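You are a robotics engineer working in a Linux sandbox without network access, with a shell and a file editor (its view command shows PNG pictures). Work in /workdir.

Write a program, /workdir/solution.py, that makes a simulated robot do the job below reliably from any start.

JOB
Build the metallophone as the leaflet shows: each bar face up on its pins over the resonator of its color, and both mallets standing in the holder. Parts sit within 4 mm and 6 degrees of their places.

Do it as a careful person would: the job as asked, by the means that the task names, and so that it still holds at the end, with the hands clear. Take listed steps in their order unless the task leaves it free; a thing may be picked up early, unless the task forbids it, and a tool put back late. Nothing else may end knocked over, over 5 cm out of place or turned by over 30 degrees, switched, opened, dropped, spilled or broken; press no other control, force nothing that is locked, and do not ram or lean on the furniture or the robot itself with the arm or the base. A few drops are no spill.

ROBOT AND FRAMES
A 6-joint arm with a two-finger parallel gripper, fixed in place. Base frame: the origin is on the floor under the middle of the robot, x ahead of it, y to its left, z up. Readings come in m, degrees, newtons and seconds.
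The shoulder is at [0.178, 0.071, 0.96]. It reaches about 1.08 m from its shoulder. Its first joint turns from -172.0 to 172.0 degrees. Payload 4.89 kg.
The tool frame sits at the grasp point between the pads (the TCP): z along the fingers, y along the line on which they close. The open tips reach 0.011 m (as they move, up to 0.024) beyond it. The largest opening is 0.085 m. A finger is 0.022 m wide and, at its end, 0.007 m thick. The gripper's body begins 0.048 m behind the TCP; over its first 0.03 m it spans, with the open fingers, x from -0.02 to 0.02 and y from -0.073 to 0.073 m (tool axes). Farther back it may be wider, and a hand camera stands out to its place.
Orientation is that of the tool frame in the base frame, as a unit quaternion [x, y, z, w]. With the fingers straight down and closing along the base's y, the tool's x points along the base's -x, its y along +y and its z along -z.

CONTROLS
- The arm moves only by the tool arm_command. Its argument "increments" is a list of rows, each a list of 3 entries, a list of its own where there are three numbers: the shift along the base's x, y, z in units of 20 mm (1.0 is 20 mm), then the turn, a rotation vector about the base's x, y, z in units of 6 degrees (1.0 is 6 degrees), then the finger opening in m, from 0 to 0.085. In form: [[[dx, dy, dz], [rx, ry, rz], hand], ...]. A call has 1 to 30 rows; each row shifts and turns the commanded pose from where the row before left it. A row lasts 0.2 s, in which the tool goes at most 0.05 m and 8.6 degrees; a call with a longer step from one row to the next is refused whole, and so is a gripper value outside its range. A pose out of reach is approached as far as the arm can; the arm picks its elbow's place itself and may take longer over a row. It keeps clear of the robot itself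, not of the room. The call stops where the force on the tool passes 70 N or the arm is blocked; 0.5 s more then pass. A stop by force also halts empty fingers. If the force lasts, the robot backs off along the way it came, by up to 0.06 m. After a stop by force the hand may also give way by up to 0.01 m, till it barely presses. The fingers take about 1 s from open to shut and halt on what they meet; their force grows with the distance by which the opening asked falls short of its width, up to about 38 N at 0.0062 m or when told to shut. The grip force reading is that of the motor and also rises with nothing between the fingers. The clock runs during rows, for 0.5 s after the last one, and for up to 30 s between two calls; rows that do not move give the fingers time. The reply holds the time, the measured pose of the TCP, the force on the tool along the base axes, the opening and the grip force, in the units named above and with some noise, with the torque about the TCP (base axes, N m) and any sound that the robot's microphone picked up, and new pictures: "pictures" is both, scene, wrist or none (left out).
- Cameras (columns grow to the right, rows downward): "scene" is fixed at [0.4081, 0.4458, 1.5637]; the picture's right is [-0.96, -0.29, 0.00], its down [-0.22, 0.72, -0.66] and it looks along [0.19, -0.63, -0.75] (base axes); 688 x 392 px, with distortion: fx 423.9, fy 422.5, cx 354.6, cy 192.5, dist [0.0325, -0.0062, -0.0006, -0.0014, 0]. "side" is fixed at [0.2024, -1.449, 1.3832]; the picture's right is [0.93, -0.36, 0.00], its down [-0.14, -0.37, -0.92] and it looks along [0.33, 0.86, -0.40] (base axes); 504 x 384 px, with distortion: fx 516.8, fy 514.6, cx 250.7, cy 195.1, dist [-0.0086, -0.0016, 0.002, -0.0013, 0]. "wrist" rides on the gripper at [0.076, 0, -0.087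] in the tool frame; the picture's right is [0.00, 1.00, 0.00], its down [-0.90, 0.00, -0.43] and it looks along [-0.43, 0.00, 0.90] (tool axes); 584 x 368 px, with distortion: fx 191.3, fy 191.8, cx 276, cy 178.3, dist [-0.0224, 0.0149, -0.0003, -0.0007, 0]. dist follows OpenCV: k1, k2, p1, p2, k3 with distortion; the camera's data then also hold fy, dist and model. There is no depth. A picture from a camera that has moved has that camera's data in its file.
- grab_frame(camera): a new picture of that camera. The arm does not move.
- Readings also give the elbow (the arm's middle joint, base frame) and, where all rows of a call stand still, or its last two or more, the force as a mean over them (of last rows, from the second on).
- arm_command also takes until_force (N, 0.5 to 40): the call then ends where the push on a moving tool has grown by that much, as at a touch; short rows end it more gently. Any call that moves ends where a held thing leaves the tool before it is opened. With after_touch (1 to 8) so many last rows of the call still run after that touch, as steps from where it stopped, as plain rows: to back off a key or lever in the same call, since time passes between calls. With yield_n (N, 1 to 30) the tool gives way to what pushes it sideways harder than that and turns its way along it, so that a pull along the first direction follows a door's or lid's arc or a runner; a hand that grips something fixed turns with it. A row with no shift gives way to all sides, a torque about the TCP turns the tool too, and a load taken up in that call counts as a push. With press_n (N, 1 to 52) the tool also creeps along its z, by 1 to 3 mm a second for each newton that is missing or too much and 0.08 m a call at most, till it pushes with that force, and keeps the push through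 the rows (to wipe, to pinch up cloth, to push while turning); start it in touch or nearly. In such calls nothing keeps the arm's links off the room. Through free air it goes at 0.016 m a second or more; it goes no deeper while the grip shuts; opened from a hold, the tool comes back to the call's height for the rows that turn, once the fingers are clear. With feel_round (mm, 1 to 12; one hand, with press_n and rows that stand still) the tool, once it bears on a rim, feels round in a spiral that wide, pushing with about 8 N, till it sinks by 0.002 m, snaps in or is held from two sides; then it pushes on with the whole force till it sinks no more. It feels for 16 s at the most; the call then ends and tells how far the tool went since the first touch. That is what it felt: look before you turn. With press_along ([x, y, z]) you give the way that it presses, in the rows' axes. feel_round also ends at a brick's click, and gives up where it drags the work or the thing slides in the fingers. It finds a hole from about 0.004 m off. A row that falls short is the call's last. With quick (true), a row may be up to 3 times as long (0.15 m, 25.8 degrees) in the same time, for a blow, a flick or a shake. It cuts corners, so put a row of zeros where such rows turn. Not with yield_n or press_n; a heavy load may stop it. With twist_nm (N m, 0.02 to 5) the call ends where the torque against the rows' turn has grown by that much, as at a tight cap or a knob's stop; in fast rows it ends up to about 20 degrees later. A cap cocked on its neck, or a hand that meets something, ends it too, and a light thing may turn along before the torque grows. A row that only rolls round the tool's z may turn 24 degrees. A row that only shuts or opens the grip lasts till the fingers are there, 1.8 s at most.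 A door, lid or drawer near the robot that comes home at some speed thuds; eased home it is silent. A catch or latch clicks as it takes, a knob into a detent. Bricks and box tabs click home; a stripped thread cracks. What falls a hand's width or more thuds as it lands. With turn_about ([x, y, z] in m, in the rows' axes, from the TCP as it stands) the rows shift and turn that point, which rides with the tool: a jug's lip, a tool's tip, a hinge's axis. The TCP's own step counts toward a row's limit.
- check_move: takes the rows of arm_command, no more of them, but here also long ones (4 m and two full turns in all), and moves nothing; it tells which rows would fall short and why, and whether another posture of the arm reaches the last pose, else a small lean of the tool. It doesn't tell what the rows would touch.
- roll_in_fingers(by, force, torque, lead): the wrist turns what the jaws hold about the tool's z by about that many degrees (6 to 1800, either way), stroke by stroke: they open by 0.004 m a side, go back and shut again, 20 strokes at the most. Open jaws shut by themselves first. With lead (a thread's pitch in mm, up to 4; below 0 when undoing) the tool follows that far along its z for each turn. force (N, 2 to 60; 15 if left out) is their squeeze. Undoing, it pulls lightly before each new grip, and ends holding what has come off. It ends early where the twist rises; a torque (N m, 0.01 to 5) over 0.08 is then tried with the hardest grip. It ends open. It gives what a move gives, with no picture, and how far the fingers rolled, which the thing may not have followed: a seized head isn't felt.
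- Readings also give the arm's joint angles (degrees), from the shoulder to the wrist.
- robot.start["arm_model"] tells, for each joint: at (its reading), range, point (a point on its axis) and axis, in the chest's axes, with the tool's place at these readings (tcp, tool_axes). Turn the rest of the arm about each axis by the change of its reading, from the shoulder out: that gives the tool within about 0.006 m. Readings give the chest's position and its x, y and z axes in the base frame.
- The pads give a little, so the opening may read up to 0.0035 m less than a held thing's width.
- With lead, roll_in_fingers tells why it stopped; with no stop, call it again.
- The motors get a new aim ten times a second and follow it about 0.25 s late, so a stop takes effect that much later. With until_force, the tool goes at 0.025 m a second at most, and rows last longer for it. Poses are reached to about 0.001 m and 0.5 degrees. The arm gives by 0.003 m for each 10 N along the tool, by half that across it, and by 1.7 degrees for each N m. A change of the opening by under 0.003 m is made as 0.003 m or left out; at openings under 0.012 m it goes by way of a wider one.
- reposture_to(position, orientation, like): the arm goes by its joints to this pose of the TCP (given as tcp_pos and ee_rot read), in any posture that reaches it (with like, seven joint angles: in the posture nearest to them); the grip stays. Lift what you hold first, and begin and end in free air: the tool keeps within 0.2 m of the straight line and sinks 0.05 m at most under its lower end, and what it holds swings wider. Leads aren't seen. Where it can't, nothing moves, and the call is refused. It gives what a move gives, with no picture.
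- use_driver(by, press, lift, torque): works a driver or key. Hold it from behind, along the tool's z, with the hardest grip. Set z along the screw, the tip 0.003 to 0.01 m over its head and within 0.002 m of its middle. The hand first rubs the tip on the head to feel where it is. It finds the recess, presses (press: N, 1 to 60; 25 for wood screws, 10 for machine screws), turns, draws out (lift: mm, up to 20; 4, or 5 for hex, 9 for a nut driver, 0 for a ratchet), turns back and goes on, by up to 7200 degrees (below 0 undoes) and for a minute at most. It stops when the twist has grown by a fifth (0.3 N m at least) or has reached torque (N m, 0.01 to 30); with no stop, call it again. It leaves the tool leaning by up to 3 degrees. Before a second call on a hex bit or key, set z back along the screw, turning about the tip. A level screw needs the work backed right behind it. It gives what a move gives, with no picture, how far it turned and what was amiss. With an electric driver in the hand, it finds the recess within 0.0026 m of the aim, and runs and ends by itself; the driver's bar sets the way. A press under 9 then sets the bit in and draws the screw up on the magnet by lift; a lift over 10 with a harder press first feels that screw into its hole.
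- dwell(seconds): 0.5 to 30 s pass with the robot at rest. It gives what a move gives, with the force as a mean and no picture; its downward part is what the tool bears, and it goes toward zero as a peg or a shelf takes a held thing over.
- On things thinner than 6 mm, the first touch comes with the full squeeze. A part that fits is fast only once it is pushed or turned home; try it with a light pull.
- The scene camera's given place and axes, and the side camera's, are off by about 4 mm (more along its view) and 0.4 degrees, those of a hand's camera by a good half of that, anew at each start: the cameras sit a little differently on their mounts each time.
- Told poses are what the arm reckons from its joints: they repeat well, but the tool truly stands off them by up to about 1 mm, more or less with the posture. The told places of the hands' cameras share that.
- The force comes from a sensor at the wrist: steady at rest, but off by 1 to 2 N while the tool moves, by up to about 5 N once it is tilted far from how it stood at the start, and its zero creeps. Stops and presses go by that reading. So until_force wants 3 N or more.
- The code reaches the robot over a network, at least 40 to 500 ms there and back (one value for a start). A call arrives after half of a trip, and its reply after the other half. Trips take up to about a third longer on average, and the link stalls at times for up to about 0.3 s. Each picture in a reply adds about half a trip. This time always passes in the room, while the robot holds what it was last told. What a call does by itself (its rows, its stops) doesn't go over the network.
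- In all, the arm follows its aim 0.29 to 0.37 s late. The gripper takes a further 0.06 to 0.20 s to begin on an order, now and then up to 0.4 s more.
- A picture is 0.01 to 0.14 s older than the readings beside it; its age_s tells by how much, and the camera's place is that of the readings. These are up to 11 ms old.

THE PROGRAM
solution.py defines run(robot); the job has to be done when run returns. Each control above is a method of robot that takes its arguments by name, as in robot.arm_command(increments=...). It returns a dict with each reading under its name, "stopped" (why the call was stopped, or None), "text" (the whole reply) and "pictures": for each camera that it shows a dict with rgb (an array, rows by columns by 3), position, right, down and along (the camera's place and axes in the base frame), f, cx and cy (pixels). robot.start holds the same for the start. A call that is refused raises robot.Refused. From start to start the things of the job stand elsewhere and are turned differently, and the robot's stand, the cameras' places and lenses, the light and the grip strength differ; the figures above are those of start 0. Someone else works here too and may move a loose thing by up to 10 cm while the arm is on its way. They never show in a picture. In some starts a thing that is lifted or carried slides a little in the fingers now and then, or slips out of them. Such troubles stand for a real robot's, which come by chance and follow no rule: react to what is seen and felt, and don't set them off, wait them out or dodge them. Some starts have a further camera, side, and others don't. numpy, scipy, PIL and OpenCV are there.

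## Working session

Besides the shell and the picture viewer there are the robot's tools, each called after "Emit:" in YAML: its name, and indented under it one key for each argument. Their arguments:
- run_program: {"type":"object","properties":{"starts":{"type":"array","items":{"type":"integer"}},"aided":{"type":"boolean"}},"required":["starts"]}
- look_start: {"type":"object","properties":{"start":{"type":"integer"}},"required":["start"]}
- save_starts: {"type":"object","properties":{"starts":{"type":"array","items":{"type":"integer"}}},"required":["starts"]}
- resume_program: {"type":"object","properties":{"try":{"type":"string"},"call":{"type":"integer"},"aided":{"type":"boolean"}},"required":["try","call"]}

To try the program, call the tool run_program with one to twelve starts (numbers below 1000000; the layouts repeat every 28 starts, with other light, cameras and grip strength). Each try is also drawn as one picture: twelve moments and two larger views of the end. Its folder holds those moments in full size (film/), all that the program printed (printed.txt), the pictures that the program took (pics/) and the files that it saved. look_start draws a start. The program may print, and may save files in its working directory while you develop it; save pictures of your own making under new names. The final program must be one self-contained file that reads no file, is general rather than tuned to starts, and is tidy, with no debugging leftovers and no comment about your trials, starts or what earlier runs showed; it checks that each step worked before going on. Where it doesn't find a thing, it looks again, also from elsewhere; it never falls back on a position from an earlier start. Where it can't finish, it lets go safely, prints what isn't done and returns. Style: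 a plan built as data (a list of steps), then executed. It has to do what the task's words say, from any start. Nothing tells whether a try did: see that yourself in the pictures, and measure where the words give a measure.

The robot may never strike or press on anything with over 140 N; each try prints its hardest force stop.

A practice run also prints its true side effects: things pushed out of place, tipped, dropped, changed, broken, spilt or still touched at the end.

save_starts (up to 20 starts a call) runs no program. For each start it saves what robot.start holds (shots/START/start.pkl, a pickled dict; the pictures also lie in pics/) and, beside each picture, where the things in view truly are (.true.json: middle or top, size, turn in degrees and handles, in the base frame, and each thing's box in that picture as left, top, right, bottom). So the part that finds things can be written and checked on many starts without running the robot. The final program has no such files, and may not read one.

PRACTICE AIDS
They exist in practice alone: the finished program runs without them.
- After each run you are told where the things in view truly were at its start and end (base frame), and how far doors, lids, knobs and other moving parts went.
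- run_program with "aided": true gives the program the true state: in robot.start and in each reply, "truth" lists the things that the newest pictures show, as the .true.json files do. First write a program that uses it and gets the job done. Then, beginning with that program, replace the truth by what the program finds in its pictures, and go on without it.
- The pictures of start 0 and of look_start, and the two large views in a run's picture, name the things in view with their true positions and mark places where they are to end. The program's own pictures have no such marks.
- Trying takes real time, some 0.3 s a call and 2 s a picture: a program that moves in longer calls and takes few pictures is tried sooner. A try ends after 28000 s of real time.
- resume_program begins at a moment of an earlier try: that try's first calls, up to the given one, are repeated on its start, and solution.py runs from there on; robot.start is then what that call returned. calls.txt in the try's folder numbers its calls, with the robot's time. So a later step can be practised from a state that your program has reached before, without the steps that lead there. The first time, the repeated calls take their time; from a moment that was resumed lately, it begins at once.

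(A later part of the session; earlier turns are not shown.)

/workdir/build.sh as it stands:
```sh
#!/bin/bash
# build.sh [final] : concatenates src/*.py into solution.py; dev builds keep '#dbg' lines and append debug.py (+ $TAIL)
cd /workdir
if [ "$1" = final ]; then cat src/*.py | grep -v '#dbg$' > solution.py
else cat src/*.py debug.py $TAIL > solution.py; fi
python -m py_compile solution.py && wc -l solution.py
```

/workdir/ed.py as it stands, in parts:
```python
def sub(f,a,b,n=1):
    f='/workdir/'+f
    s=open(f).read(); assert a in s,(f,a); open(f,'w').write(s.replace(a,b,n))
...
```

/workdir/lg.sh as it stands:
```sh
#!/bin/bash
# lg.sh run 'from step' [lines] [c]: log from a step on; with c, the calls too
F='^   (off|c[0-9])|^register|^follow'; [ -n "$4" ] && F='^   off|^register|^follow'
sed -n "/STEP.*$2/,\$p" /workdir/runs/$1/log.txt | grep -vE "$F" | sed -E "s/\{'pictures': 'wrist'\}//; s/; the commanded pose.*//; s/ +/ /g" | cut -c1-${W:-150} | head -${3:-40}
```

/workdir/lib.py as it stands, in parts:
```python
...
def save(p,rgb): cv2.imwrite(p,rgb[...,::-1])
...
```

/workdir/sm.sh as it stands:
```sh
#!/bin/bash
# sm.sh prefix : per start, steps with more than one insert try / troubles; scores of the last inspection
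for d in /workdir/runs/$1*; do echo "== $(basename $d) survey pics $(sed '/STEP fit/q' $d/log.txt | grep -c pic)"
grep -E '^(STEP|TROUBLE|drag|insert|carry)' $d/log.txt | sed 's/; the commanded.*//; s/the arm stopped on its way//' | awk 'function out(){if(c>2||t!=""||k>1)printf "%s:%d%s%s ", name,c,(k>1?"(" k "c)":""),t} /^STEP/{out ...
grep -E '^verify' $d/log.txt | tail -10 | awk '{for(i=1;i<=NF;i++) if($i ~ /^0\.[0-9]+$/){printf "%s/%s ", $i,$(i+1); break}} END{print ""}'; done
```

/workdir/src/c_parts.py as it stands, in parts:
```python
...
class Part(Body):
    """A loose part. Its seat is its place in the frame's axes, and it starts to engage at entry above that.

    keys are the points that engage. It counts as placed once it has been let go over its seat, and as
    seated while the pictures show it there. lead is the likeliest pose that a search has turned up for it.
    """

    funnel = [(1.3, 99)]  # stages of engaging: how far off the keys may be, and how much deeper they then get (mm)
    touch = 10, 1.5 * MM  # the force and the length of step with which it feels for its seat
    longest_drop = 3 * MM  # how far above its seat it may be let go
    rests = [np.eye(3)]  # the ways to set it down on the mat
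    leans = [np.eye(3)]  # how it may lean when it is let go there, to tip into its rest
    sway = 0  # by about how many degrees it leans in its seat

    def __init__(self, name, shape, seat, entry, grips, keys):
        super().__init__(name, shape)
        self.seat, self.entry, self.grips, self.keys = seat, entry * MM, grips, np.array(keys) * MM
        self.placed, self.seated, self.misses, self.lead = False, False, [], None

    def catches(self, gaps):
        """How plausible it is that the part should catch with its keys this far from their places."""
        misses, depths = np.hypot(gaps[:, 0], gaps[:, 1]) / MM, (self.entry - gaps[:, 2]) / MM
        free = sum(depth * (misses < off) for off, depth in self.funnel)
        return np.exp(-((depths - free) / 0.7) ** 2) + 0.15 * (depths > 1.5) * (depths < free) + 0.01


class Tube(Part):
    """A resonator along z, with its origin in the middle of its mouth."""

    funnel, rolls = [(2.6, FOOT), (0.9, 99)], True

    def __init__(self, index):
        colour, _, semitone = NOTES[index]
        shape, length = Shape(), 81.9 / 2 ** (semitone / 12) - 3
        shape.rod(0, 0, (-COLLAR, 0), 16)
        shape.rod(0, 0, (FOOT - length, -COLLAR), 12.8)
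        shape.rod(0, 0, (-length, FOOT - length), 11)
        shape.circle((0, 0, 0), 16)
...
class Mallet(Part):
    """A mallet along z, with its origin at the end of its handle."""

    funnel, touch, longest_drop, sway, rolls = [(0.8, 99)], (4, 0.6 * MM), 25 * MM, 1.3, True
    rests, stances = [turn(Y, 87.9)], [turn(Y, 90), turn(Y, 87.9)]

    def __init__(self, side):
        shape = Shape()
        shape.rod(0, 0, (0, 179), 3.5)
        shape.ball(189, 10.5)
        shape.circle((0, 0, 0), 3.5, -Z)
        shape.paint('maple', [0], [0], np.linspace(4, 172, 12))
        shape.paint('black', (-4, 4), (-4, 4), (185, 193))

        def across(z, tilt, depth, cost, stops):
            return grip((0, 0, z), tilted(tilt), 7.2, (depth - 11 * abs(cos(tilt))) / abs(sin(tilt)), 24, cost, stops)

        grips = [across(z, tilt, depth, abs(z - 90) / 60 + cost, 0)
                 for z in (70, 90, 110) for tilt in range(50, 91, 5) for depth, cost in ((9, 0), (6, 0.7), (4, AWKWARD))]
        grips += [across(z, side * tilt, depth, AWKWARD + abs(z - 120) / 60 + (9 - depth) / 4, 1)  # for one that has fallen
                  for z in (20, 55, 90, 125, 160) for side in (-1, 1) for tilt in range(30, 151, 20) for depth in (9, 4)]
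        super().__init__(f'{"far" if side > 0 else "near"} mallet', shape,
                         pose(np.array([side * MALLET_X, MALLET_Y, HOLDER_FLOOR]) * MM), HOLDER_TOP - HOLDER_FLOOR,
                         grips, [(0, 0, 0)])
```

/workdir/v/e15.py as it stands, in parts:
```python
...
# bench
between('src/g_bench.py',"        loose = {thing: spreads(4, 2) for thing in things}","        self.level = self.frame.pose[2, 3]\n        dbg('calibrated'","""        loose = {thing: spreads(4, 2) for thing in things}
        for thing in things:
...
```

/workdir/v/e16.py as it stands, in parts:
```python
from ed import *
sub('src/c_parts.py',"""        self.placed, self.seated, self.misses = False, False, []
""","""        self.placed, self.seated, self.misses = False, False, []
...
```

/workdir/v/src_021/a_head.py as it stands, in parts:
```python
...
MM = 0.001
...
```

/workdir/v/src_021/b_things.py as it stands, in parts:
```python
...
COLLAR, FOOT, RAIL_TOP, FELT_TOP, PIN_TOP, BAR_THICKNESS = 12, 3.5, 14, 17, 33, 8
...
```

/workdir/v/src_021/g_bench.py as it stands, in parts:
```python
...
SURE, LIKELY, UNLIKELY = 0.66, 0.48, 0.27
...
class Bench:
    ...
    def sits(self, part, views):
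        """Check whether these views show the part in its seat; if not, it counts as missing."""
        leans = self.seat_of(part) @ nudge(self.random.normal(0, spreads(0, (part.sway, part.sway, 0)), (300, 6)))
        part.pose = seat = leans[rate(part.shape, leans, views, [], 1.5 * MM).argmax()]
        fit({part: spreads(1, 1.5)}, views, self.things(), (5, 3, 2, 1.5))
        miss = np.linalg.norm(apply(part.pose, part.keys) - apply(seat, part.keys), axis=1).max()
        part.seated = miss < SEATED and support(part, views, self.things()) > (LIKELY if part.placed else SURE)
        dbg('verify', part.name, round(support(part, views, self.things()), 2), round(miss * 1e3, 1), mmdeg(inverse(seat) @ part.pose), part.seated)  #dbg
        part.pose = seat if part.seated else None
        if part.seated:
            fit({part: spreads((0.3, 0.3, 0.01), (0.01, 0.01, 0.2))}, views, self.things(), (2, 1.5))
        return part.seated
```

```bash
cd /workdir; W=130 ./lg.sh 025_start0 G 50 c | grep -v "n=1 p"
```

```text
STEP G
shove G bar
 c1 t=635.9 n=9 p=[ 594.3 -510.6 831.6] f=[0.0, 0.4, 1.0] w=0.0 g=25.6 
 c2 t=639.0 n=12 p=[ 594.1 -510.8 781.2] f=[-0.5, 0.8, 0.3] w=0.0 g=25.7 {'until_force': 5.0} 
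 c3 t=642.0 n=11 p=[ 561.5 -508.7 782.2] f=[2.8, 0.1, 2.8] w=0.0 g=26.0 {'until_force': 12} 
 c4 t=643.2 n=2 p=[ 561.1 -508.7 831.2] f=[0.1, 0.8, -0.1] w=0.0 g=25.8 
TROUBLE no grip on it is in reach and clear of the other things
 c5 t=644.6 n=2 p=[ 561.1 -508.7 831.4] f=[0.0, 0.4, -0.2] w=7.9 g=0.0 
 c6 t=645.8 n=2 p=[ 560.7 -508.6 881. ] f=[-0.5, 0.2, 0.2] w=7.9 g=0.1 
 c7 t=647.8 n=3 p=[ 577.3 -599. 914.4] f=[-0.5, 0.8, 0.6] w=85.2 g=0.0 
 c9 t=651.5 n=9 p=[ 539. -588.2 912.6] f=[0.4, 0.7, 1.0] w=85.2 g=0.1 
 c11 t=655.3 n=10 p=[ 573.9 -577.7 914.6] f=[0.0, 0.9, 0.3] w=85.2 g=0.1 
 c13 t=663.1 n=30 p=[ 547.1 -565.8 911. ] f=[0.0, 0.6, 0.7] w=85.2 g=0.1 
 c14 t=665.7 n=9 p=[ 538.8 -562.5 909.6] f=[0.0, 0.4, 0.5] w=85.2 g=0.1 
verify G bar 0.41 2.6 [ 0.13 -0.66 -2.26 -3.28 0.2 0.05] False
find G bar 1.22 [-186.2 -347.9 10.4] 0.0 0
carry G bar 2.06 0 0 False 0.0015 [ 0. 0. 16.03 0. 180. 0. ]
 c16 t=675.3 n=23 p=[ 565.3 -597.9 830.6] f=[0.3, 0.6, 0.8] w=40.4 g=0.0 
measure G bar [0.85 1.02] [-0.02 0.09 0.19 -0. 0. -0.04]
 c18 t=679.8 n=13 p=[ 565.2 -598.1 781. ] f=[0.0, 0.9, 0.9] w=40.4 g=0.0 {'until_force': 5.0} 
 c19 t=681.5 n=2 p=[ 564.8 -598.3 780.6] f=[-0.7, 1.8, 2.3] w=26.0 g=38.6 
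 c20 t=685.4 n=15 p=[ 750.9 -270.5 908.1] f=[0.0, 0.1, -0.4] w=26.0 g=37.7 
watch [0.8 0.75 0.75 0.75 0.74 0.75] [-0.08 0.12 0. -0.01 0.01 0.12] keys [[-0.5, 0.2, 41.0], [-0.5, -0.4, 41.0]]
 c22 t=688.7 n=4 p=[ 749.8 -269.7 888.8] f=[0.5, 0.0, -0.1] w=26.0 g=37.7 {'until_force': 5.0} 
watch [0.88 0.8 0.8 0.8 0.8 0.79] [ 0. -0. 0. 0. 0.03 0.06] keys [[-0.7, 0.7, 22.2], [-0.7, 0.8, 22.1]]
 c24 t=693.9 n=13 p=[ 751.6 -270.4 869.5] f=[0.3, 0.7, 0.2] w=26.0 g=37.2 {'until_force': 10} 
insert -13.9 aim [0. 0.] at [0.6 0. ] sight [ 0.6 0. -0.8] 2.1 1.5
 c25 t=695.3 n=2 p=[ 751.6 -270.4 869.5] f=[0.2, 0.6, 0.9] w=34.0 g=0.0 
 c26 t=696.5 n=2 p=[ 751.8 -270.1 919.1] f=[-0.4, 0.6, -0.3] w=34.0 g=0.0 
verify G bar 0.81 0.7 [ 0.39 0.05 0.31 -0.12 0.32 0.16] True
```

```bash
cd /workdir; TAIL= ./build.sh
```

```text
1897 solution.py
```

Emit:
run_program:
  starts: [114,117,119,120,124,127]

```text
start 114: the program ran to its end; ended at 703 s after 290 calls; force stops 0; side effects: none; picture: runs/026_start114/film.png
truly, at the start (base frame, m): pin rail middle [0.61, -0.17, 0.765], turned -90.0 degrees; pin rail middle [0.665, -0.17, 0.765], turned -90.0 degrees; low c tone bar middle [0.768, 0.16, 0.76], turned -90.0 degrees; red resonator middle [0.778, -0.466, 0.788], turned -90.0 degrees; d tone bar middle [0.6, 0.16, 0.76], turned -90.0 degrees; orange resonator middle [0.577, -0.59, 0.784], turned -15.0 degrees; e tone bar middle [0.88, 0.16, 0.76], turned -90.0 degrees; yellow resonator middle [0.766, -0.596, 0.78], turned 99.0 degrees; f tone bar middle [0.656, 0.16, 0.76], turned -90.0 degrees; green resonator middle [0.718, -0.406, 0.778], turned -90.0 degrees; g tone bar middle [0.579, -0.464, 0.758], turned -90.0 degrees; blue resonator middle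 [0.718, -0.586, 0.775], turned -90.0 degrees; a tone bar middle [0.824, 0.16, 0.76], turned -90.0 degrees; purple resonator middle [0.778, -0.526, 0.772], turned -90.0 degrees; b tone bar middle [0.712, 0.16, 0.76], turned -90.0 degrees; pink resonator middle [0.66, -0.394, 0.769], turned 173.0 degrees
truly, at the end (base frame, m): pin rail middle [0.754, -0.152, 0.841], turned -87.0 degrees; pin rail middle [0.846, -0.152, 0.841], turned -93.0 degrees; low c tone bar middle [0.8, -0.012, 0.846], turned 0.0 degrees; red resonator middle [0.8, -0.012, 0.798], turned -47.0 degrees; d tone bar middle [0.8, -0.052, 0.846], turned 0.0 degrees; orange resonator middle [0.799, -0.052, 0.802], turned 32.0 degrees; e tone bar middle [0.8, -0.092, 0.846], turned 0.0 degrees; yellow resonator middle [0.801, -0.093, 0.806], turned 49.0 degrees; f tone bar middle [0.8, -0.132, 0.846], turned 0.0 degrees; green resonator middle [0.801, -0.133, 0.808], turned -78.0 degrees; g tone bar middle [0.8, -0.173, 0.846], turned 0.0 degrees; blue resonator middle [0.8, -0.172, 0.811], turned -108.0 degrees; a tone bar middle [0.8, -0.212, 0.846], turned 0.0 degrees; purple resonator middle [0.8, -0.213, 0.814], turned -115.0 degrees; b tone bar middle [0.8, -0.252, 0.846], turned 0.0 degrees; pink resonator middle [0.8, -0.252, 0.817], turned -170.0 degrees
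The metallophone is built.

start 117: the program ran to its end; ended at 778 s after 280 calls; force stops 0; side effects: none; picture: runs/026_start117/film.png
truly, at the start (base frame, m): pin rail middle [0.61, -0.07, 0.765], turned -90.0 degrees; pin rail middle [0.665, -0.07, 0.765], turned -90.0 degrees; low c tone bar middle [0.768, 0.26, 0.76], turned -90.0 degrees; red resonator middle [0.778, -0.366, 0.788], turned -90.0 degrees; d tone bar middle [0.6, 0.26, 0.76], turned -90.0 degrees; orange resonator middle [0.718, -0.426, 0.784], turned -90.0 degrees; e tone bar middle [0.88, 0.26, 0.76], turned -90.0 degrees; yellow resonator middle [0.778, -0.486, 0.78], turned -90.0 degrees; f tone bar middle [0.656, 0.26, 0.76], turned -90.0 degrees; green resonator middle [0.571, -0.255, 0.778], turned 86.0 degrees; g tone bar middle [0.6, -0.4, 0.76], turned -90.0 degrees; blue resonator middle [0.718, -0.486, 0.775], turned -90.0 degrees; a tone bar middle [0.824, 0.26, 0.76], turned -90.0 degrees; purple resonator middle [0.778, -0.426, 0.772], turned -90.0 degrees; b tone bar middle [0.712, 0.26, 0.76], turned -90.0 degrees; pink resonator middle [0.718, -0.366, 0.769], turned -90.0 degrees
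truly, at the end (base frame, m): pin rail middle [0.754, -0.052, 0.841], turned -87.0 degrees; pin rail middle [0.846, -0.052, 0.841], turned -93.0 degrees; low c tone bar middle [0.8, 0.088, 0.846], turned 0.0 degrees; red resonator middle [0.8, 0.087, 0.798], turned -56.0 degrees; d tone bar middle [0.8, 0.048, 0.846], turned 0.0 degrees; orange resonator middle [0.801, 0.047, 0.802], turned -60.0 degrees; e tone bar middle [0.8, 0.008, 0.846], turned 0.0 degrees; yellow resonator middle [0.8, 0.008, 0.806], turned -72.0 degrees; f tone bar middle [0.8, -0.032, 0.846], turned 0.0 degrees; green resonator middle [0.8, -0.032, 0.808], turned 100.0 degrees; g tone bar middle [0.8, -0.072, 0.846], turned 0.0 degrees; blue resonator middle [0.8, -0.073, 0.811], turned -67.0 degrees; a tone bar middle [0.799, -0.112, 0.846], turned 0.0 degrees; purple resonator middle [0.8, -0.111, 0.814], turned -73.0 degrees; b tone bar middle [0.799, -0.152, 0.846], turned 0.0 degrees; pink resonator middle [0.8, -0.152, 0.817], turned -79.0 degrees
The metallophone is built.

start 119: the program ran to its end; ended at 882 s after 309 calls; force stops 0; side effects: none; picture: runs/026_start119/film.png
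truly, at the start (base frame, m): pin rail middle [0.66, -0.12, 0.765], turned -90.0 degrees; pin rail middle [0.715, -0.12, 0.765], turned -90.0 degrees; low c tone bar middle [0.818, 0.21, 0.76], turned -90.0 degrees; red resonator middle [0.654, -0.334, 0.788], turned 169.0 degrees; d tone bar middle [0.65, 0.21, 0.76], turned -90.0 degrees; orange resonator middle [0.831, -0.414, 0.784], turned 80.0 degrees; e tone bar middle [0.93, 0.21, 0.76], turned -90.0 degrees; yellow resonator middle [0.828, -0.536, 0.78], turned -90.0 degrees; f tone bar middle [0.706, 0.21, 0.76], turned -90.0 degrees; green resonator middle [0.768, -0.356, 0.778], turned -90.0 degrees; g tone bar middle [0.638, -0.523, 0.759], turned 83.0 degrees; blue resonator middle [0.768, -0.536, 0.775], turned -90.0 degrees; a tone bar middle [0.874, 0.21, 0.76], turned -90.0 degrees; purple resonator middle [0.828, -0.476, 0.772], turned -90.0 degrees; b tone bar middle [0.762, 0.21, 0.76], turned -90.0 degrees; pink resonator middle [0.768, -0.416, 0.769], turned -90.0 degrees
truly, at the end (base frame, m): pin rail middle [0.804, -0.102, 0.841], turned -87.0 degrees; pin rail middle [0.896, -0.102, 0.841], turned -93.0 degrees; low c tone bar middle [0.85, 0.038, 0.846], turned 0.0 degrees; red resonator middle [0.851, 0.038, 0.798], turned -157.0 degrees; d tone bar middle [0.851, -0.002, 0.846], turned 0.0 degrees; orange resonator middle [0.85, -0.003, 0.802], turned 78.0 degrees; e tone bar middle [0.85, -0.042, 0.846], turned 0.0 degrees; yellow resonator middle [0.85, -0.043, 0.806], turned -129.0 degrees; f tone bar middle [0.85, -0.082, 0.846], turned 0.0 degrees; green resonator middle [0.851, -0.083, 0.808], turned -69.0 degrees; g tone bar middle [0.851, -0.122, 0.846], turned 0.0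 degrees; blue resonator middle [0.85, -0.122, 0.811], turned -124.0 degrees; a tone bar middle [0.85, -0.162, 0.846], turned 0.0 degrees; purple resonator middle [0.85, -0.163, 0.814], turned -110.0 degrees; b tone bar middle [0.851, -0.202, 0.846], turned 0.0 degrees; pink resonator middle [0.85, -0.203, 0.817], turned -72.0 degrees
The metallophone is built.

start 120: the program ran to its end; ended at 766 s after 286 calls; force stops 0; side effects: none; picture: runs/026_start120/film.png
truly, at the start (base frame, m): pin rail middle [0.56, -0.22, 0.765], turned -90.0 degrees; pin rail middle [0.615, -0.22, 0.765], turned -90.0 degrees; low c tone bar middle [0.718, 0.11, 0.76], turned -90.0 degrees; red resonator middle [0.728, -0.516, 0.788], turned -90.0 degrees; d tone bar middle [0.55, 0.11, 0.76], turned -90.0 degrees; orange resonator middle [0.668, -0.576, 0.784], turned -90.0 degrees; e tone bar middle [0.83, 0.11, 0.76], turned -90.0 degrees; yellow resonator middle [0.728, -0.636, 0.78], turned -90.0 degrees; f tone bar middle [0.606, 0.11, 0.76], turned -90.0 degrees; green resonator middle [0.593, -0.436, 0.778], turned -98.0 degrees; g tone bar middle [0.536, -0.604, 0.76], turned 102.0 degrees; blue resonator middle [0.672, -0.522, 0.775], turned 117.0 degrees; a tone bar middle [0.774, 0.11, 0.76], turned -90.0 degrees; purple resonator middle [0.728, -0.576, 0.772], turned -90.0 degrees; b tone bar middle [0.662, 0.11, 0.76], turned -90.0 degrees; pink resonator middle [0.676, -0.467, 0.769], turned 153.0 degrees
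truly, at the end (base frame, m): pin rail middle [0.704, -0.202, 0.841], turned -87.0 degrees; pin rail middle [0.796, -0.202, 0.841], turned -93.0 degrees; low c tone bar middle [0.75, -0.061, 0.846], turned 0.0 degrees; red resonator middle [0.751, -0.062, 0.798], turned -59.0 degrees; d tone bar middle [0.75, -0.101, 0.846], turned 0.0 degrees; orange resonator middle [0.751, -0.102, 0.802], turned -62.0 degrees; e tone bar middle [0.749, -0.141, 0.846], turned 0.0 degrees; yellow resonator middle [0.751, -0.142, 0.806], turned -121.0 degrees; f tone bar middle [0.75, -0.181, 0.846], turned 0.0 degrees; green resonator middle [0.75, -0.182, 0.808], turned -70.0 degrees; g tone bar middle [0.751, -0.221, 0.846], turned 0.0 degrees; blue resonator middle [0.75, -0.222, 0.811], turned 138.0 degrees; a tone bar middle [0.749, -0.261, 0.846], turned 0.0 degrees; purple resonator middle [0.75, -0.263, 0.814], turned -103.0 degrees; b tone bar middle [0.749, -0.302, 0.846], turned 0.0 degrees; pink resonator middle [0.75, -0.302, 0.817], turned -164.0 degrees
The metallophone is built.

start 124: the program ran to its end; ended at 1074 s after 429 calls; force stops 0; side effects: none; picture: runs/026_start124/film.png
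truly, at the start (base frame, m): pin rail middle [0.66, -0.12, 0.765], turned -90.0 degrees; pin rail middle [0.715, -0.12, 0.765], turned -90.0 degrees; low c tone bar middle [0.818, 0.21, 0.76], turned -90.0 degrees; red resonator middle [0.828, -0.416, 0.788], turned -90.0 degrees; d tone bar middle [0.65, 0.21, 0.76], turned -90.0 degrees; orange resonator middle [0.757, -0.474, 0.784], turned -1.0 degrees; e tone bar middle [0.93, 0.21, 0.76], turned -90.0 degrees; yellow resonator middle [0.828, -0.536, 0.78], turned -90.0 degrees; f tone bar middle [0.706, 0.21, 0.76], turned -90.0 degrees; green resonator middle [0.768, -0.356, 0.778], turned -90.0 degrees; g tone bar middle [0.65, -0.45, 0.76], turned -90.0 degrees; blue resonator middle [0.768, -0.536, 0.775], turned -90.0 degrees; a tone bar middle [0.874, 0.21, 0.76], turned -90.0 degrees; purple resonator middle [0.828, -0.476, 0.772], turned -90.0 degrees; b tone bar middle [0.762, 0.21, 0.76], turned -90.0 degrees; pink resonator middle [0.768, -0.416, 0.769], turned -90.0 degrees
truly, at the end (base frame, m): pin rail middle [0.804, -0.103, 0.841], turned -87.0 degrees; pin rail middle [0.896, -0.103, 0.841], turned -93.0 degrees; low c tone bar middle [0.85, 0.037, 0.846], turned 0.0 degrees; red resonator middle [0.851, 0.037, 0.798], turned -54.0 degrees; d tone bar middle [0.85, -0.003, 0.846], turned 0.0 degrees; orange resonator middle [0.85, -0.003, 0.802], turned 25.0 degrees; e tone bar middle [0.85, -0.043, 0.846], turned 0.0 degrees; yellow resonator middle [0.85, -0.043, 0.806], turned -131.0 degrees; f tone bar middle [0.85, -0.082, 0.846], turned 0.0 degrees; green resonator middle [0.85, -0.083, 0.808], turned -170.0 degrees; g tone bar middle [0.85, -0.123, 0.846], turned 0.0 degrees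; blue resonator middle [0.85, -0.122, 0.811], turned -100.0 degrees; a tone bar middle [0.85, -0.163, 0.846], turned 0.0 degrees; purple resonator middle [0.85, -0.163, 0.814], turned -109.0 degrees; b tone bar middle [0.85, -0.203, 0.846], turned 0.0 degrees; pink resonator middle [0.85, -0.202, 0.817], turned -80.0 degrees
The metallophone is built.

start 127: the program ran to its end; ended at 726 s after 298 calls; force stops 0; side effects: none; picture: runs/026_start127/film.png
truly, at the start (base frame, m): pin rail middle [0.61, -0.22, 0.765], turned -90.0 degrees; pin rail middle [0.665, -0.22, 0.765], turned -90.0 degrees; low c tone bar middle [0.768, 0.11, 0.76], turned -90.0 degrees; red resonator middle [0.778, -0.516, 0.788], turned -90.0 degrees; d tone bar middle [0.6, 0.11, 0.76], turned -90.0 degrees; orange resonator middle [0.709, -0.466, 0.784], turned 65.0 degrees; e tone bar middle [0.88, 0.11, 0.76], turned -90.0 degrees; yellow resonator middle [0.778, -0.636, 0.78], turned -90.0 degrees; f tone bar middle [0.656, 0.11, 0.76], turned -90.0 degrees; green resonator middle [0.708, -0.528, 0.778], turned 7.0 degrees; g tone bar middle [0.6, -0.55, 0.76], turned -90.0 degrees; blue resonator middle [0.717, -0.609, 0.775], turned -87.0 degrees; a tone bar middle [0.824, 0.11, 0.76], turned -90.0 degrees; purple resonator middle [0.778, -0.576, 0.772], turned -90.0 degrees; b tone bar middle [0.712, 0.11, 0.76], turned -90.0 degrees; pink resonator middle [0.615, -0.435, 0.769], turned 85.0 degrees
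truly, at the end (base frame, m): pin rail middle [0.754, -0.201, 0.841], turned -87.0 degrees; pin rail middle [0.846, -0.202, 0.841], turned -93.0 degrees; low c tone bar middle [0.8, -0.061, 0.846], turned 0.0 degrees; red resonator middle [0.8, -0.063, 0.798], turned -63.0 degrees; d tone bar middle [0.8, -0.101, 0.846], turned 0.0 degrees; orange resonator middle [0.801, -0.102, 0.802], turned 94.0 degrees; e tone bar middle [0.8, -0.141, 0.846], turned 0.0 degrees; yellow resonator middle [0.801, -0.142, 0.806], turned -136.0 degrees; f tone bar middle [0.799, -0.182, 0.846], turned 0.0 degrees; green resonator middle [0.8, -0.183, 0.808], turned 24.0 degrees; g tone bar middle [0.799, -0.222, 0.846], turned 0.0 degrees; blue resonator middle [0.8, -0.222, 0.811], turned -81.0 degrees; a tone bar middle [0.8, -0.261, 0.846], turned 0.0 degrees; purple resonator middle [0.8, -0.263, 0.814], turned -111.0 degrees; b tone bar middle [0.799, -0.302, 0.846], turned 0.0 degrees; pink resonator middle [0.801, -0.302, 0.817], turned 103.0 degrees
The metallophone is built.
```

```bash
cd /workdir; ./sm.sh 026
```

```text
== 026_start114 survey pics 14
greenresonator:4 farmallet:1(2c) 
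0.83/0.6 0.84/0.9 0.84/0.5 0.81/0.8 0.79/0.7 0.85/0.5 0.86/0.6 0.76/0.7 0.81/0.2 0.75/0.7 
== 026_start117 survey pics 14
greenresonator:4 
0.73/0.7 0.82/0.3 0.77/0.6 0.7/0.7 0.73/0.8 0.8/0.8 0.81/0.7 0.72/1.0 0.79/0.7 0.71/0.5 
== 026_start119 survey pics 14
blueresonator:11(2c)[it is not where it was] farmallet:1(2c) 
0.78/0.4 0.85/0.6 0.86/0.5 0.77/1.0 0.77/0.7 0.83/0.3 0.83/0.4 0.75/0.5 0.78/1.0 0.68/0.8 
== 026_start120 survey pics 14
purpleresonator:6 Gbar:1(2c) 
0.83/0.5 0.86/0.4 0.83/0.3 0.81/0.6 0.78/1.2 0.84/1.0 0.83/1.9 0.77/1.6 0.55/1.3 0.74/2.6 
== 026_start124 survey pics 14
redresonator:10 yellowresonator:4 greenresonator:1(2c)[(stopped in row 6: the held thing left the tool] blueresonator:5(3c)[the fingers did not get hold of it] purpleresonator:1(2c)[something near it has been moved] farmallet:1(2c) nearmallet:49(2c)[it does not go into its place] 
0.83/0.5 0.86/0.5 0.84/0.9 0.84/0.9 0.79/0.5 0.85/0.6 0.85/1.2 0.76/0.6 0.8/1.3 0.73/2.0 
== 026_start127 survey pics 14
blueresonator:4 farmallet:3(2c) nearmallet:1(2c) 
0.83/0.8 0.88/1.5 0.85/1.2 0.78/0.9 0.76/0.6 0.84/0.4 0.84/0.7 0.73/1.0 0.81/1.7 0.74/1.7 
```

```bash
cd /workdir; cat > v/ends.py <<'EOF'
# ends.py prefix : the last inspection picture of each start of a run -> v/a.png
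import sys,glob,pickle,numpy as np,cv2
from PIL import Image
ims=[]
for d in sorted(sum([glob.glob(f'runs/{p}_*') for p in sys.argv[1:]],[])):
    f=sorted(glob.glob(d+'/pics/*_wrist.png'),key=lambda s:int(s.split('/')[-1].split('_')[0]))[-1]
    im=np.array(Image.open(f).convert('RGB'))[:290,80:500].copy()
    cv2.putText(im,d.split('start')[1],(4,18),0,.6,(255,255,0),2); ims.append(im)
while len(ims)%3: ims.append(ims[0]*0)
Image.fromarray(np.vstack([np.hstack(ims[i:i+3]) for i in range(0,len(ims),3)])).save('v/a.png')
EOF
python3 v/ends.py 026; W=150 ./lg.sh 026_start124 'near mallet' 75 | cut -c1-120 | awk 'NR<16 || NR%4==0 || /TROUBLE|watch|carry|find/'
```

```text
STEP fit the near mallet
carry near mallet 6.59 1 0 False 0.0015 [-20. 0. 113.53 0. 100. 0. ]
measure near mallet [0.83 0.96] [-0.49 -1.5 2.91 -0.73 0.09 -0. ]
watch [0.58] [-0.65 0.55 0.1 -0.06 -0.02 0.02] keys [[1.0, 1.2, 72.4]]
watch [0.62] [-0.13 0.09 0.01 -0. -0. -0.05] keys [[-0.0, 0.7, 51.8]]
insert 4.5 aim [0. 0.] at [-0.7 0.3] sight [ 0.9 -0. -0.4] 50.5 1.5
insert 4.6 aim [0.3 0. ] at [0.1 0.4] sight [ 0.9 -0. -0.4] 50.6 1.5
insert 4.7 aim [1.2 0.1] at [1.1 0.3] sight [ 0.9 -0. -0.4] 50.7 1.5
insert 4.6 aim [-2.3 -0. ] at [-2.5 0.4] sight [ 0.9 -0. -0.4] 50.6 1.5
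insert 4.5 aim [-5.9 -0.1] at [-5.5 0.5] sight [ 0.9 -0. -0.4] 50.5 1.5
insert 4.7 aim [-0.9 0.1] at [-1.2 0.7] sight [ 0.9 -0. -0.4] 50.7 1.5
insert 4.7 aim [ 1.5 -0.6] at [1.1 0.1] sight [ 0.9 -0. -0.4] 50.7 1.5
insert 4.3 aim [-6.6 0.9] at [-6.4 1.7] sight [ 0.9 -0. -0.4] 50.3 1.5
watch [0.59] [-0.11 0. -0.02 0.02 -0.01 -0.1 ] keys [[0.6, 0.1, 52.4]]
insert 4.9 aim [0. 0.] at [ 0.5 -0.4] sight [ 0.9 -0. -0.4] 50.9 1.5
insert 4.9 aim [-1.5 0.2] at [-1.6 0.2] sight [ 0.9 -0. -0.4] 50.9 1.5
insert -14.5 aim [-8.4 0.1] at [-8.1 0.3] sight [ 0.9 -0. -0.4] 31.5 1.5
insert -14.4 aim [-8.4 0.1] at [-8.2 0.4] sight [ 0.9 -0. -0.4] 31.6 1.5
insert -14.5 aim [-8.1 0.2] at [-7.9 0.6] sight [ 0.9 -0. -0.4] 31.5 1.5
watch [0.66] [ 0. 0.08 0.03 0. 0. -0.07] keys [[0.3, -0.1, 52.7]]
insert 4.7 aim [0. 0.] at [0.2 0.3] sight [ 0.9 -0. -0.4] 50.7 1.5
insert -15.2 aim [-7.7 -0.1] at [-7.7 -0.3] sight [ 0.9 -0. -0.4] 30.8 1.5
insert -16.0 aim [-7.7 -0.1] at [-7.6 0.1] sight [ 0.9 -0. -0.4] 30.0 1.5
insert -16.3 aim [-7.5 -0.1] at [-7.4 0. ] sight [ 0.9 -0. -0.4] 29.7 1.5
insert -16.0 aim [-7.6 -0. ] at [-7.5 -0.3] sight [ 0.9 -0. -0.4] 30.0 1.5
insert -16.6 aim [-7.5 -0.1] at [-7.4 0. ] sight [ 0.9 -0. -0.4] 29.4 1.5
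TROUBLE it does not go into its place
find near mallet 0.94 [-187.9 -156.5 8.9] 87.9 0
carry near mallet 3.59 0 3 False 0.0015 [-19.81 0. 106.62 0. 130. 0. ]
measure near mallet [0.81 0.94] [-0.17 -0.1 0.33 -0.13 0.01 -0. ]
watch [0.52] [-0.12 -0.01 -0.09 0.03 -0. -0.03] keys [[-0.4, 0.2, 71.1]]
watch [0.5] [-0.03 -0.03 -0.03 0.03 0. -0.03] keys [[-0.3, 0.0, 52.1]]
verify near mallet 0.68 1.8 [ 0.69 -1.09 -1.3 0.68 -1.11 -0. ] True
verify E bar 0.84 0.9 [-0.22 -0.43 0.55 -0.01 0.11 -0.31] True
verify B bar 0.85 1.2 [ 0.06 -0.85 -0.04 -0.09 0.23 -0.39] True
```

View /workdir/v/a.png

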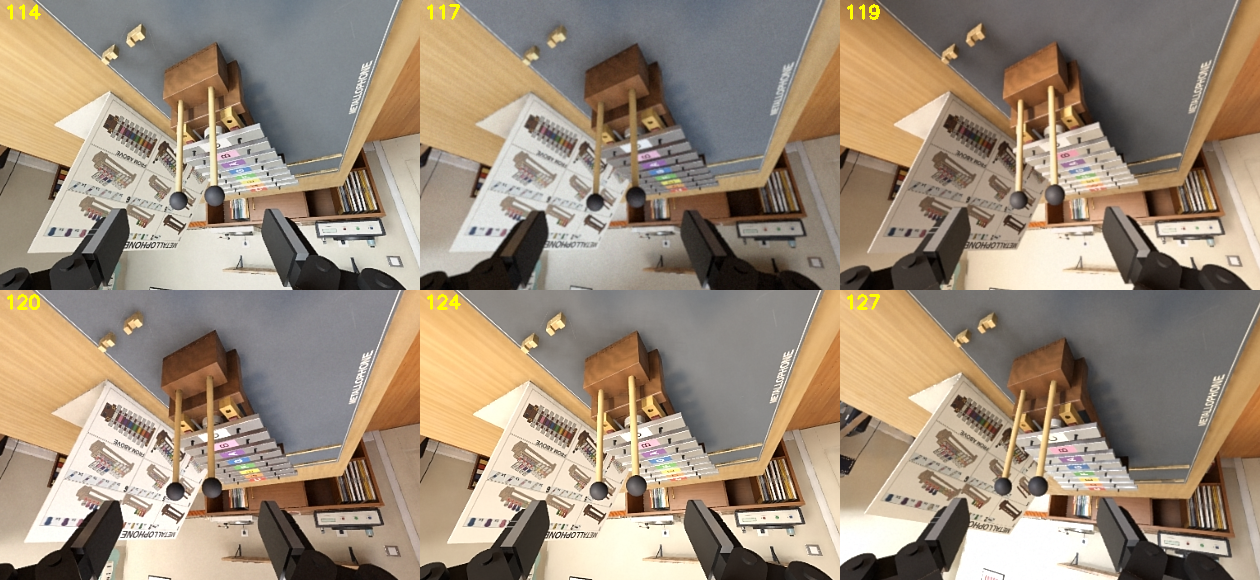

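```bash
cd /workdir; cat v/q8.py; for k in mallet bar resonator rail; do echo $k; cat runs/02[016]_*/log.txt runs/018*/log.txt runs/017*/log.txt | grep "^verify.*$k" | awk '{for(i=1;i<=NF;i++) if($i ~ /^[01]\.[0-9]+$/){print $i, $(i+1), $NF; break}}' | sort -n > /tmp/x; echo " true lowest: $(grep True /tmp/x | head -8 | awk '{printf "%s/%s ",$1,$2}') n=$(grep -c True /tmp/x)"; echo " true worst miss: $(grep True /tmp/x | sort -k2 -n | tail -5 | awk '{printf "%s/%s ",$1,$2}')"; echo " false highest: $(grep False /tmp/x | tail -8 | awk '{printf "%s/%s ",$1,$2}') n=$(grep -c False /tmp/x)"; done
```

```text
# replay all verify calls: present scores, and absent scores (same check on the picture before the part was there is not available -> other mallet seat)
from dev import *
import dev,sys,os
for r in sorted(os.listdir('runs')):
    if r[:3] not in ('018','020') or r=='018_start41': continue
    T=open(f'runs/{r}/log.txt').read(); out=r[4:]
    def chk(part_i,ns,unseat=False):
        b,v=state(r,ns[0]); views=[shot(r,n) for n in ns]; p=b.parts[part_i]; p.placed=True
        if b.part and b.in_hand is not None: b.part.pose=None
        p.pose=None; p.seated=False; b.register(views[0]); Q=[]; dev.dbg=lambda w,*a: Q.append(a) if w=='verify' else 0
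        b.sits(p,views); return f' {Q[0][1]:.2f}/{Q[0][2]}'
    pics=lambda s:[int(x) for x in re.findall(r'pic(\d+)',s)]
    far=pics(T.split('STEP fit the far mallet')[1].split('STEP')[0]); near=pics(T.split('STEP fit the near mallet')[1].split('STEP')[0]); ins=pics(T.split('STEP inspect')[1])[:3]
    print(out,'present',chk(18,far[-1:]),chk(19,near[-1:]),chk(18,ins),chk(19,ins),'absent',chk(19,far[-1:]),chk(19,near[:1]))
mallet
 true lowest: 0.49/0.4 0.52/0.7 0.53/1.1 0.54/0.2 0.54/0.4 0.55/1.3 0.59/0.2 0.6/0.7  n=89
 true worst miss: 0.65/1.9 0.73/2.0 0.73/2.0 0.76/2.0 0.74/2.6 
 false highest: 0.06/0.3 0.16/0.2 0.17/0.2 0.18/0.4 0.25/0.1 0.32/0.2 0.44/2.4 0.47/2.6  n=14
bar
 true lowest: 0.65/0.6 0.65/0.7 0.66/0.6 0.66/0.8 0.68/1.2 0.7/0.6 0.7/0.7 0.7/0.9  n=360
 true worst miss: 0.75/1.7 0.76/1.8 0.83/1.9 0.76/2.0 0.85/2.0 
 false highest: 0.2/3.5 0.24/1.4 0.29/1.7 0.3/1.4 0.32/2.7 0.33/2.4 0.38/2.2 0.39/2.6  n=10
resonator
 true lowest: 0.54/0.5 0.55/2.1 0.58/1.0 0.6/1.7 0.64/0.4 0.65/0.3 0.65/0.4 0.66/0.8  n=187
 true worst miss: 0.77/1.1 0.71/1.4 0.6/1.7 0.76/1.8 0.55/2.1 
 false highest: 0.19/1.3 0.2/1.2 0.21/1.8 0.24/1.2 0.27/1.1 0.28/2.1 0.31/1.9 0.31/2.4  n=19
rail
 true lowest: 0.75/2.1 0.8/1.6 0.82/1.7 0.82/2.0 0.82/3.0 0.83/1.0 0.83/1.5 0.83/1.5  n=46
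 true worst miss: 0.86/2.4 0.84/2.5 0.86/2.5 0.85/2.9 0.82/3.0 
 false highest: 0.21/2.3 0.21/3.0 0.22/3.4  n=3
```

```bash
cd /workdir; python3 - <<'EOF'
from ed import *
sub('src/c_parts.py',"""    sway = 0  # by about how many degrees it leans in its seat
""","""    sway = 0  # by about how many degrees it leans in its seat
    faintest = 0.5  # the least support with which pictures confirm it in the seat where it was placed
""")
sub('src/c_parts.py',"funnel, rolls = [(2.6, FOOT), (0.9, 99)], True","funnel, faintest, rolls = [(2.6, FOOT), (0.9, 99)], 0.42, True")
sub('src/c_parts.py',"""    funnel, touch, longest_drop, sway, rolls = [(0.8, 99)], (4, 0.6 * MM), 25 * MM, 1.3, True
""","""    funnel, touch, longest_drop = [(0.8, 99)], (4, 0.6 * MM), 25 * MM
    sway, faintest, rolls = 1.3, 0.42, True
""")
sub('src/g_bench.py',"(LIKELY if part.placed else SURE)","(part.faintest if part.placed else SURE)")
EOF
cat v/drop.py; cat runs/0[12][0-9]_*/log.txt | grep -B2 -E "^   c.*held thing left" | grep -E "^   c" | grep -E "left|g=3" | sed -E 's/f=\[[^]]*\]//; s/the held thing.*//; s/ +/ /g' | awk '/stopped/{print p " -> " $0} {p=$0}' | cut -c1-140 | tail -32
```

```text
# dev only: lets each part go once somewhere on its first carry, and skips parts that cannot be recovered
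ATTEMPTS = 4
_DROP = dict(armed=False, done=set(), rng=None, share=SHARE)
_send0, _bring0 = Arm._send, Builder.bring
def _send(self, rows, **o):
    if _DROP['armed']:
        _DROP['armed'] = False
        k = int(_DROP['rng'].integers(len(rows) // 3, len(rows)))
        log('DROP at row', k, 'of', len(rows))
        rows = [r if i < k else [r[0], r[1], min(self.width + 0.01, OPEN)] for i, r in enumerate(rows[:k + 4])]
        rows += [[[0, 0, 0], [0, 0, 0], rows[-1][2]]] * 2
        _send0(self, rows); self.fingers(0); self.aim = self.pose
        raise Trouble('dropped on purpose')
    return _send0(self, rows, **o)
def _bring(self, goal, carry):
    if self.part.name not in _DROP['done']:
        _DROP['done'].add(self.part.name); _DROP['armed'] = _DROP['rng'].random() < _DROP['share'][type(self.part).__name__]
    return _bring0(self, goal, carry)
Arm._send, Builder.bring = _send, _bring
def run(robot):
    _DROP['rng'] = np.random.default_rng(int(np.sum(robot.start['pictures']['wrist']['rgb'][::9, ::9])))
    parts = [*map(Tube, range(8)), Rail(1), Rail(-1), *map(Bar, range(8)), Mallet(1), Mallet(-1)]
    builder = Builder(robot, parts); bad = []
    if builder.carry_out(builder.survey): return print('survey failed')
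    for part in list(parts):
        dbg('STEP', 'fit the', part.name)
        problem = builder.carry_out(partial(builder.install, part))
        if problem:
            bad.append(f'{part.name}: {problem}'); log('GIVEN UP', part.name)
            if isinstance(part, Rail) or len(bad) > 3: break
            parts.remove(part); builder.part = builder.source = None
    print(bad)
 c28 t=92.8 n=2 p=[ 729. -563.9 842.1] w=31.6 g=37.4  ->  c29 t=94.8 n=17 p=[ 731. -506.5 942.5] w=0.0 g=24.7 stopped in row 6: 
 c29 t=94.8 n=17 p=[ 731. -506.5 942.5] w=0.0 g=24.7 stopped in row 6:  ->  c193 t=526.8 n=8 p=[ 639.1 -262.3 792.2] w=0.0 g=25.9 {'until_fo
 c235 t=633.9 n=2 p=[599.2 110.4 779.2] w=26.0 g=32.1  ->  c236 t=635.7 n=17 p=[601.2 107.9 873.4] w=0.0 g=23.3 stopped in row 5: 
 c274 t=733.2 n=2 p=[654.6 109.8 779.4] w=26.0 g=31.9  ->  c275 t=735.0 n=18 p=[654.7 110. 892.9] w=0.0 g=24.1 stopped in row 5: 
 c289 t=771.0 n=2 p=[667.7 110.8 781.3] w=26.0 g=31.7  ->  c290 t=773.0 n=19 p=[668.7 107.4 894.6] w=0.0 g=20.5 stopped in row 6: 
 c304 t=809.1 n=2 p=[671.3 128.1 782.1] w=26.0 g=31.7  ->  c305 t=810.9 n=19 p=[671.1 128.5 894.8] w=0.0 g=24.3 stopped in row 5: 
 c237 t=593.3 n=2 p=[ 550.9 -598.7 779.3] w=26.0 g=37.7  ->  c238 t=595.3 n=17 p=[ 583.9 -544.2 878. ] w=0.0 g=28.8 stopped in row 7: 
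 c238 t=595.3 n=17 p=[ 583.9 -544.2 878. ] w=0.0 g=28.8 stopped in row 7:  ->  c146 t=347.8 n=9 p=[ 686.5 -166.5 877.4] w=0.0 g=34.7 stopped
 c40 t=134.7 n=2 p=[ 716.7 -573.4 834.2] w=31.6 g=31.7  ->  c41 t=136.7 n=18 p=[ 718.4 -559.7 934.3] w=0.0 g=23.9 stopped in row 5: 
 c205 t=495.2 n=2 p=[830.7 62.4 780. ] w=26.0 g=37.8  ->  c206 t=498.6 n=18 p=[780.4 -94.7 902.5] w=0.0 g=29.0 stopped in row 14: 
 c206 t=498.6 n=18 p=[780.4 -94.7 902.5] w=0.0 g=29.0 stopped in row 14:  ->  c117 t=296.4 n=14 p=[ 833.8 -389.3 907.8] w=0.0 g=15.6 stopped
 c117 t=296.4 n=14 p=[ 833.8 -389.3 907.8] w=0.0 g=15.6 stopped in row 7:  ->  c238 t=550.0 n=21 p=[ 712.2 -213.8 871.2] w=0.0 g=15.4 stoppe
 c238 t=550.0 n=21 p=[ 712.2 -213.8 871.2] w=0.0 g=15.4 stopped in row 20:  ->  c44 t=136.4 n=15 p=[ 676.8 -309.2 932. ] w=0.0 g=17.7 stoppe
 c44 t=136.4 n=15 p=[ 676.8 -309.2 932. ] w=0.0 g=17.7 stopped in row 6:  ->  c191 t=448.0 n=18 p=[600.6 209.3 881.6] w=0.0 g=15.7 stopped i
 c191 t=448.0 n=18 p=[600.6 209.3 881.6] w=0.0 g=15.7 stopped in row 4:  ->  c255 t=585.1 n=18 p=[825. 207.8 893.5] w=0.0 g=15.8 stopped in 
 c255 t=585.1 n=18 p=[825. 207.8 893.5] w=0.0 g=15.8 stopped in row 5:  ->  c80 t=239.4 n=17 p=[ 691.9 -551.2 912.2] w=0.0 g=16.4 stopped in
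 c80 t=239.4 n=17 p=[ 691.9 -551.2 912.2] w=0.0 g=16.4 stopped in row 9:  ->  c545 t=1537.1 n=25 p=[654. 0.9 840.7] w=0.0 g=18.6 stopped in 
 c545 t=1537.1 n=25 p=[654. 0.9 840.7] w=0.0 g=18.6 stopped in row 3:  ->  c67 t=729.4 n=17 p=[ 722.5 -427.5 877.8] w=0.0 g=15.1 stopped in 
 c67 t=729.4 n=17 p=[ 722.5 -427.5 877.8] w=0.0 g=15.1 stopped in row 6:  ->  c70 t=203.2 n=12 p=[ 841.6 -316.7 921.5] w=0.0 g=14.4 stopped 
 c70 t=203.2 n=12 p=[ 841.6 -316.7 921.5] w=0.0 g=14.4 stopped in row 6:  ->  c98 t=293.4 n=14 p=[ 826. -455.1 909.6] w=0.0 g=14.2 stopped i
 c98 t=293.4 n=14 p=[ 826. -455.1 909.6] w=0.0 g=14.2 stopped in row 5:  ->  c258 t=691.9 n=18 p=[782.4 113.7 895.7] w=0.0 g=16.9 stopped in
 c258 t=691.9 n=18 p=[782.4 113.7 895.7] w=0.0 g=16.9 stopped in row 9:  ->  c244 t=601.8 n=19 p=[667.6 35.4 893.6] w=0.0 g=32.3 stopped in 
 c244 t=601.8 n=19 p=[667.6 35.4 893.6] w=0.0 g=32.3 stopped in row 6:  ->  c272 t=668.4 n=17 p=[ 696.1 -468.1 895.5] w=0.0 g=32.2 stopped i
 c105 t=293.7 n=2 p=[ 716.5 -465.5 802.5] w=31.7 g=31.1  ->  c106 t=295.4 n=11 p=[ 718.4 -460.8 902.9] w=0.0 g=24.9 stopped in row 5: 
 c202 t=506.2 n=2 p=[655.4 160.1 779.5] w=25.9 g=31.4  ->  c203 t=507.7 n=18 p=[655.6 160.1 891.9] w=0.0 g=22.9 stopped in row 5: 
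 c203 t=507.7 n=18 p=[655.6 160.1 891.9] w=0.0 g=22.9 stopped in row 5:  ->  c190 t=480.0 n=9 p=[610.8 -68.3 880.2] w=0.0 g=35.8 stopped in 
 c190 t=480.0 n=9 p=[610.8 -68.3 880.2] w=0.0 g=35.8 stopped in row 4:  ->  c4 t=645.6 n=2 p=[ 564.9 -599. 787.7] w=0.0 g=25.8 stopped in ro
 c4 t=645.6 n=2 p=[ 564.9 -599. 787.7] w=0.0 g=25.8 stopped in row 2:  ->  c89 t=243.4 n=13 p=[ 782.7 -304.9 920.7] w=0.0 g=13.1 stopped in 
```

```bash
cd /workdir; (echo "SHARE=dict(Tube=.4,Rail=.4,Bar=.45,Mallet=.5)"; cat v/drop.py) > v/tail.py; TAIL=v/tail.py ./build.sh; df -h /workdir | tail -1; du -sh runs
```

```text
1933 solution.py
/dev/vda        252G  7.4G   74G  10% /
5.8G	runs
```

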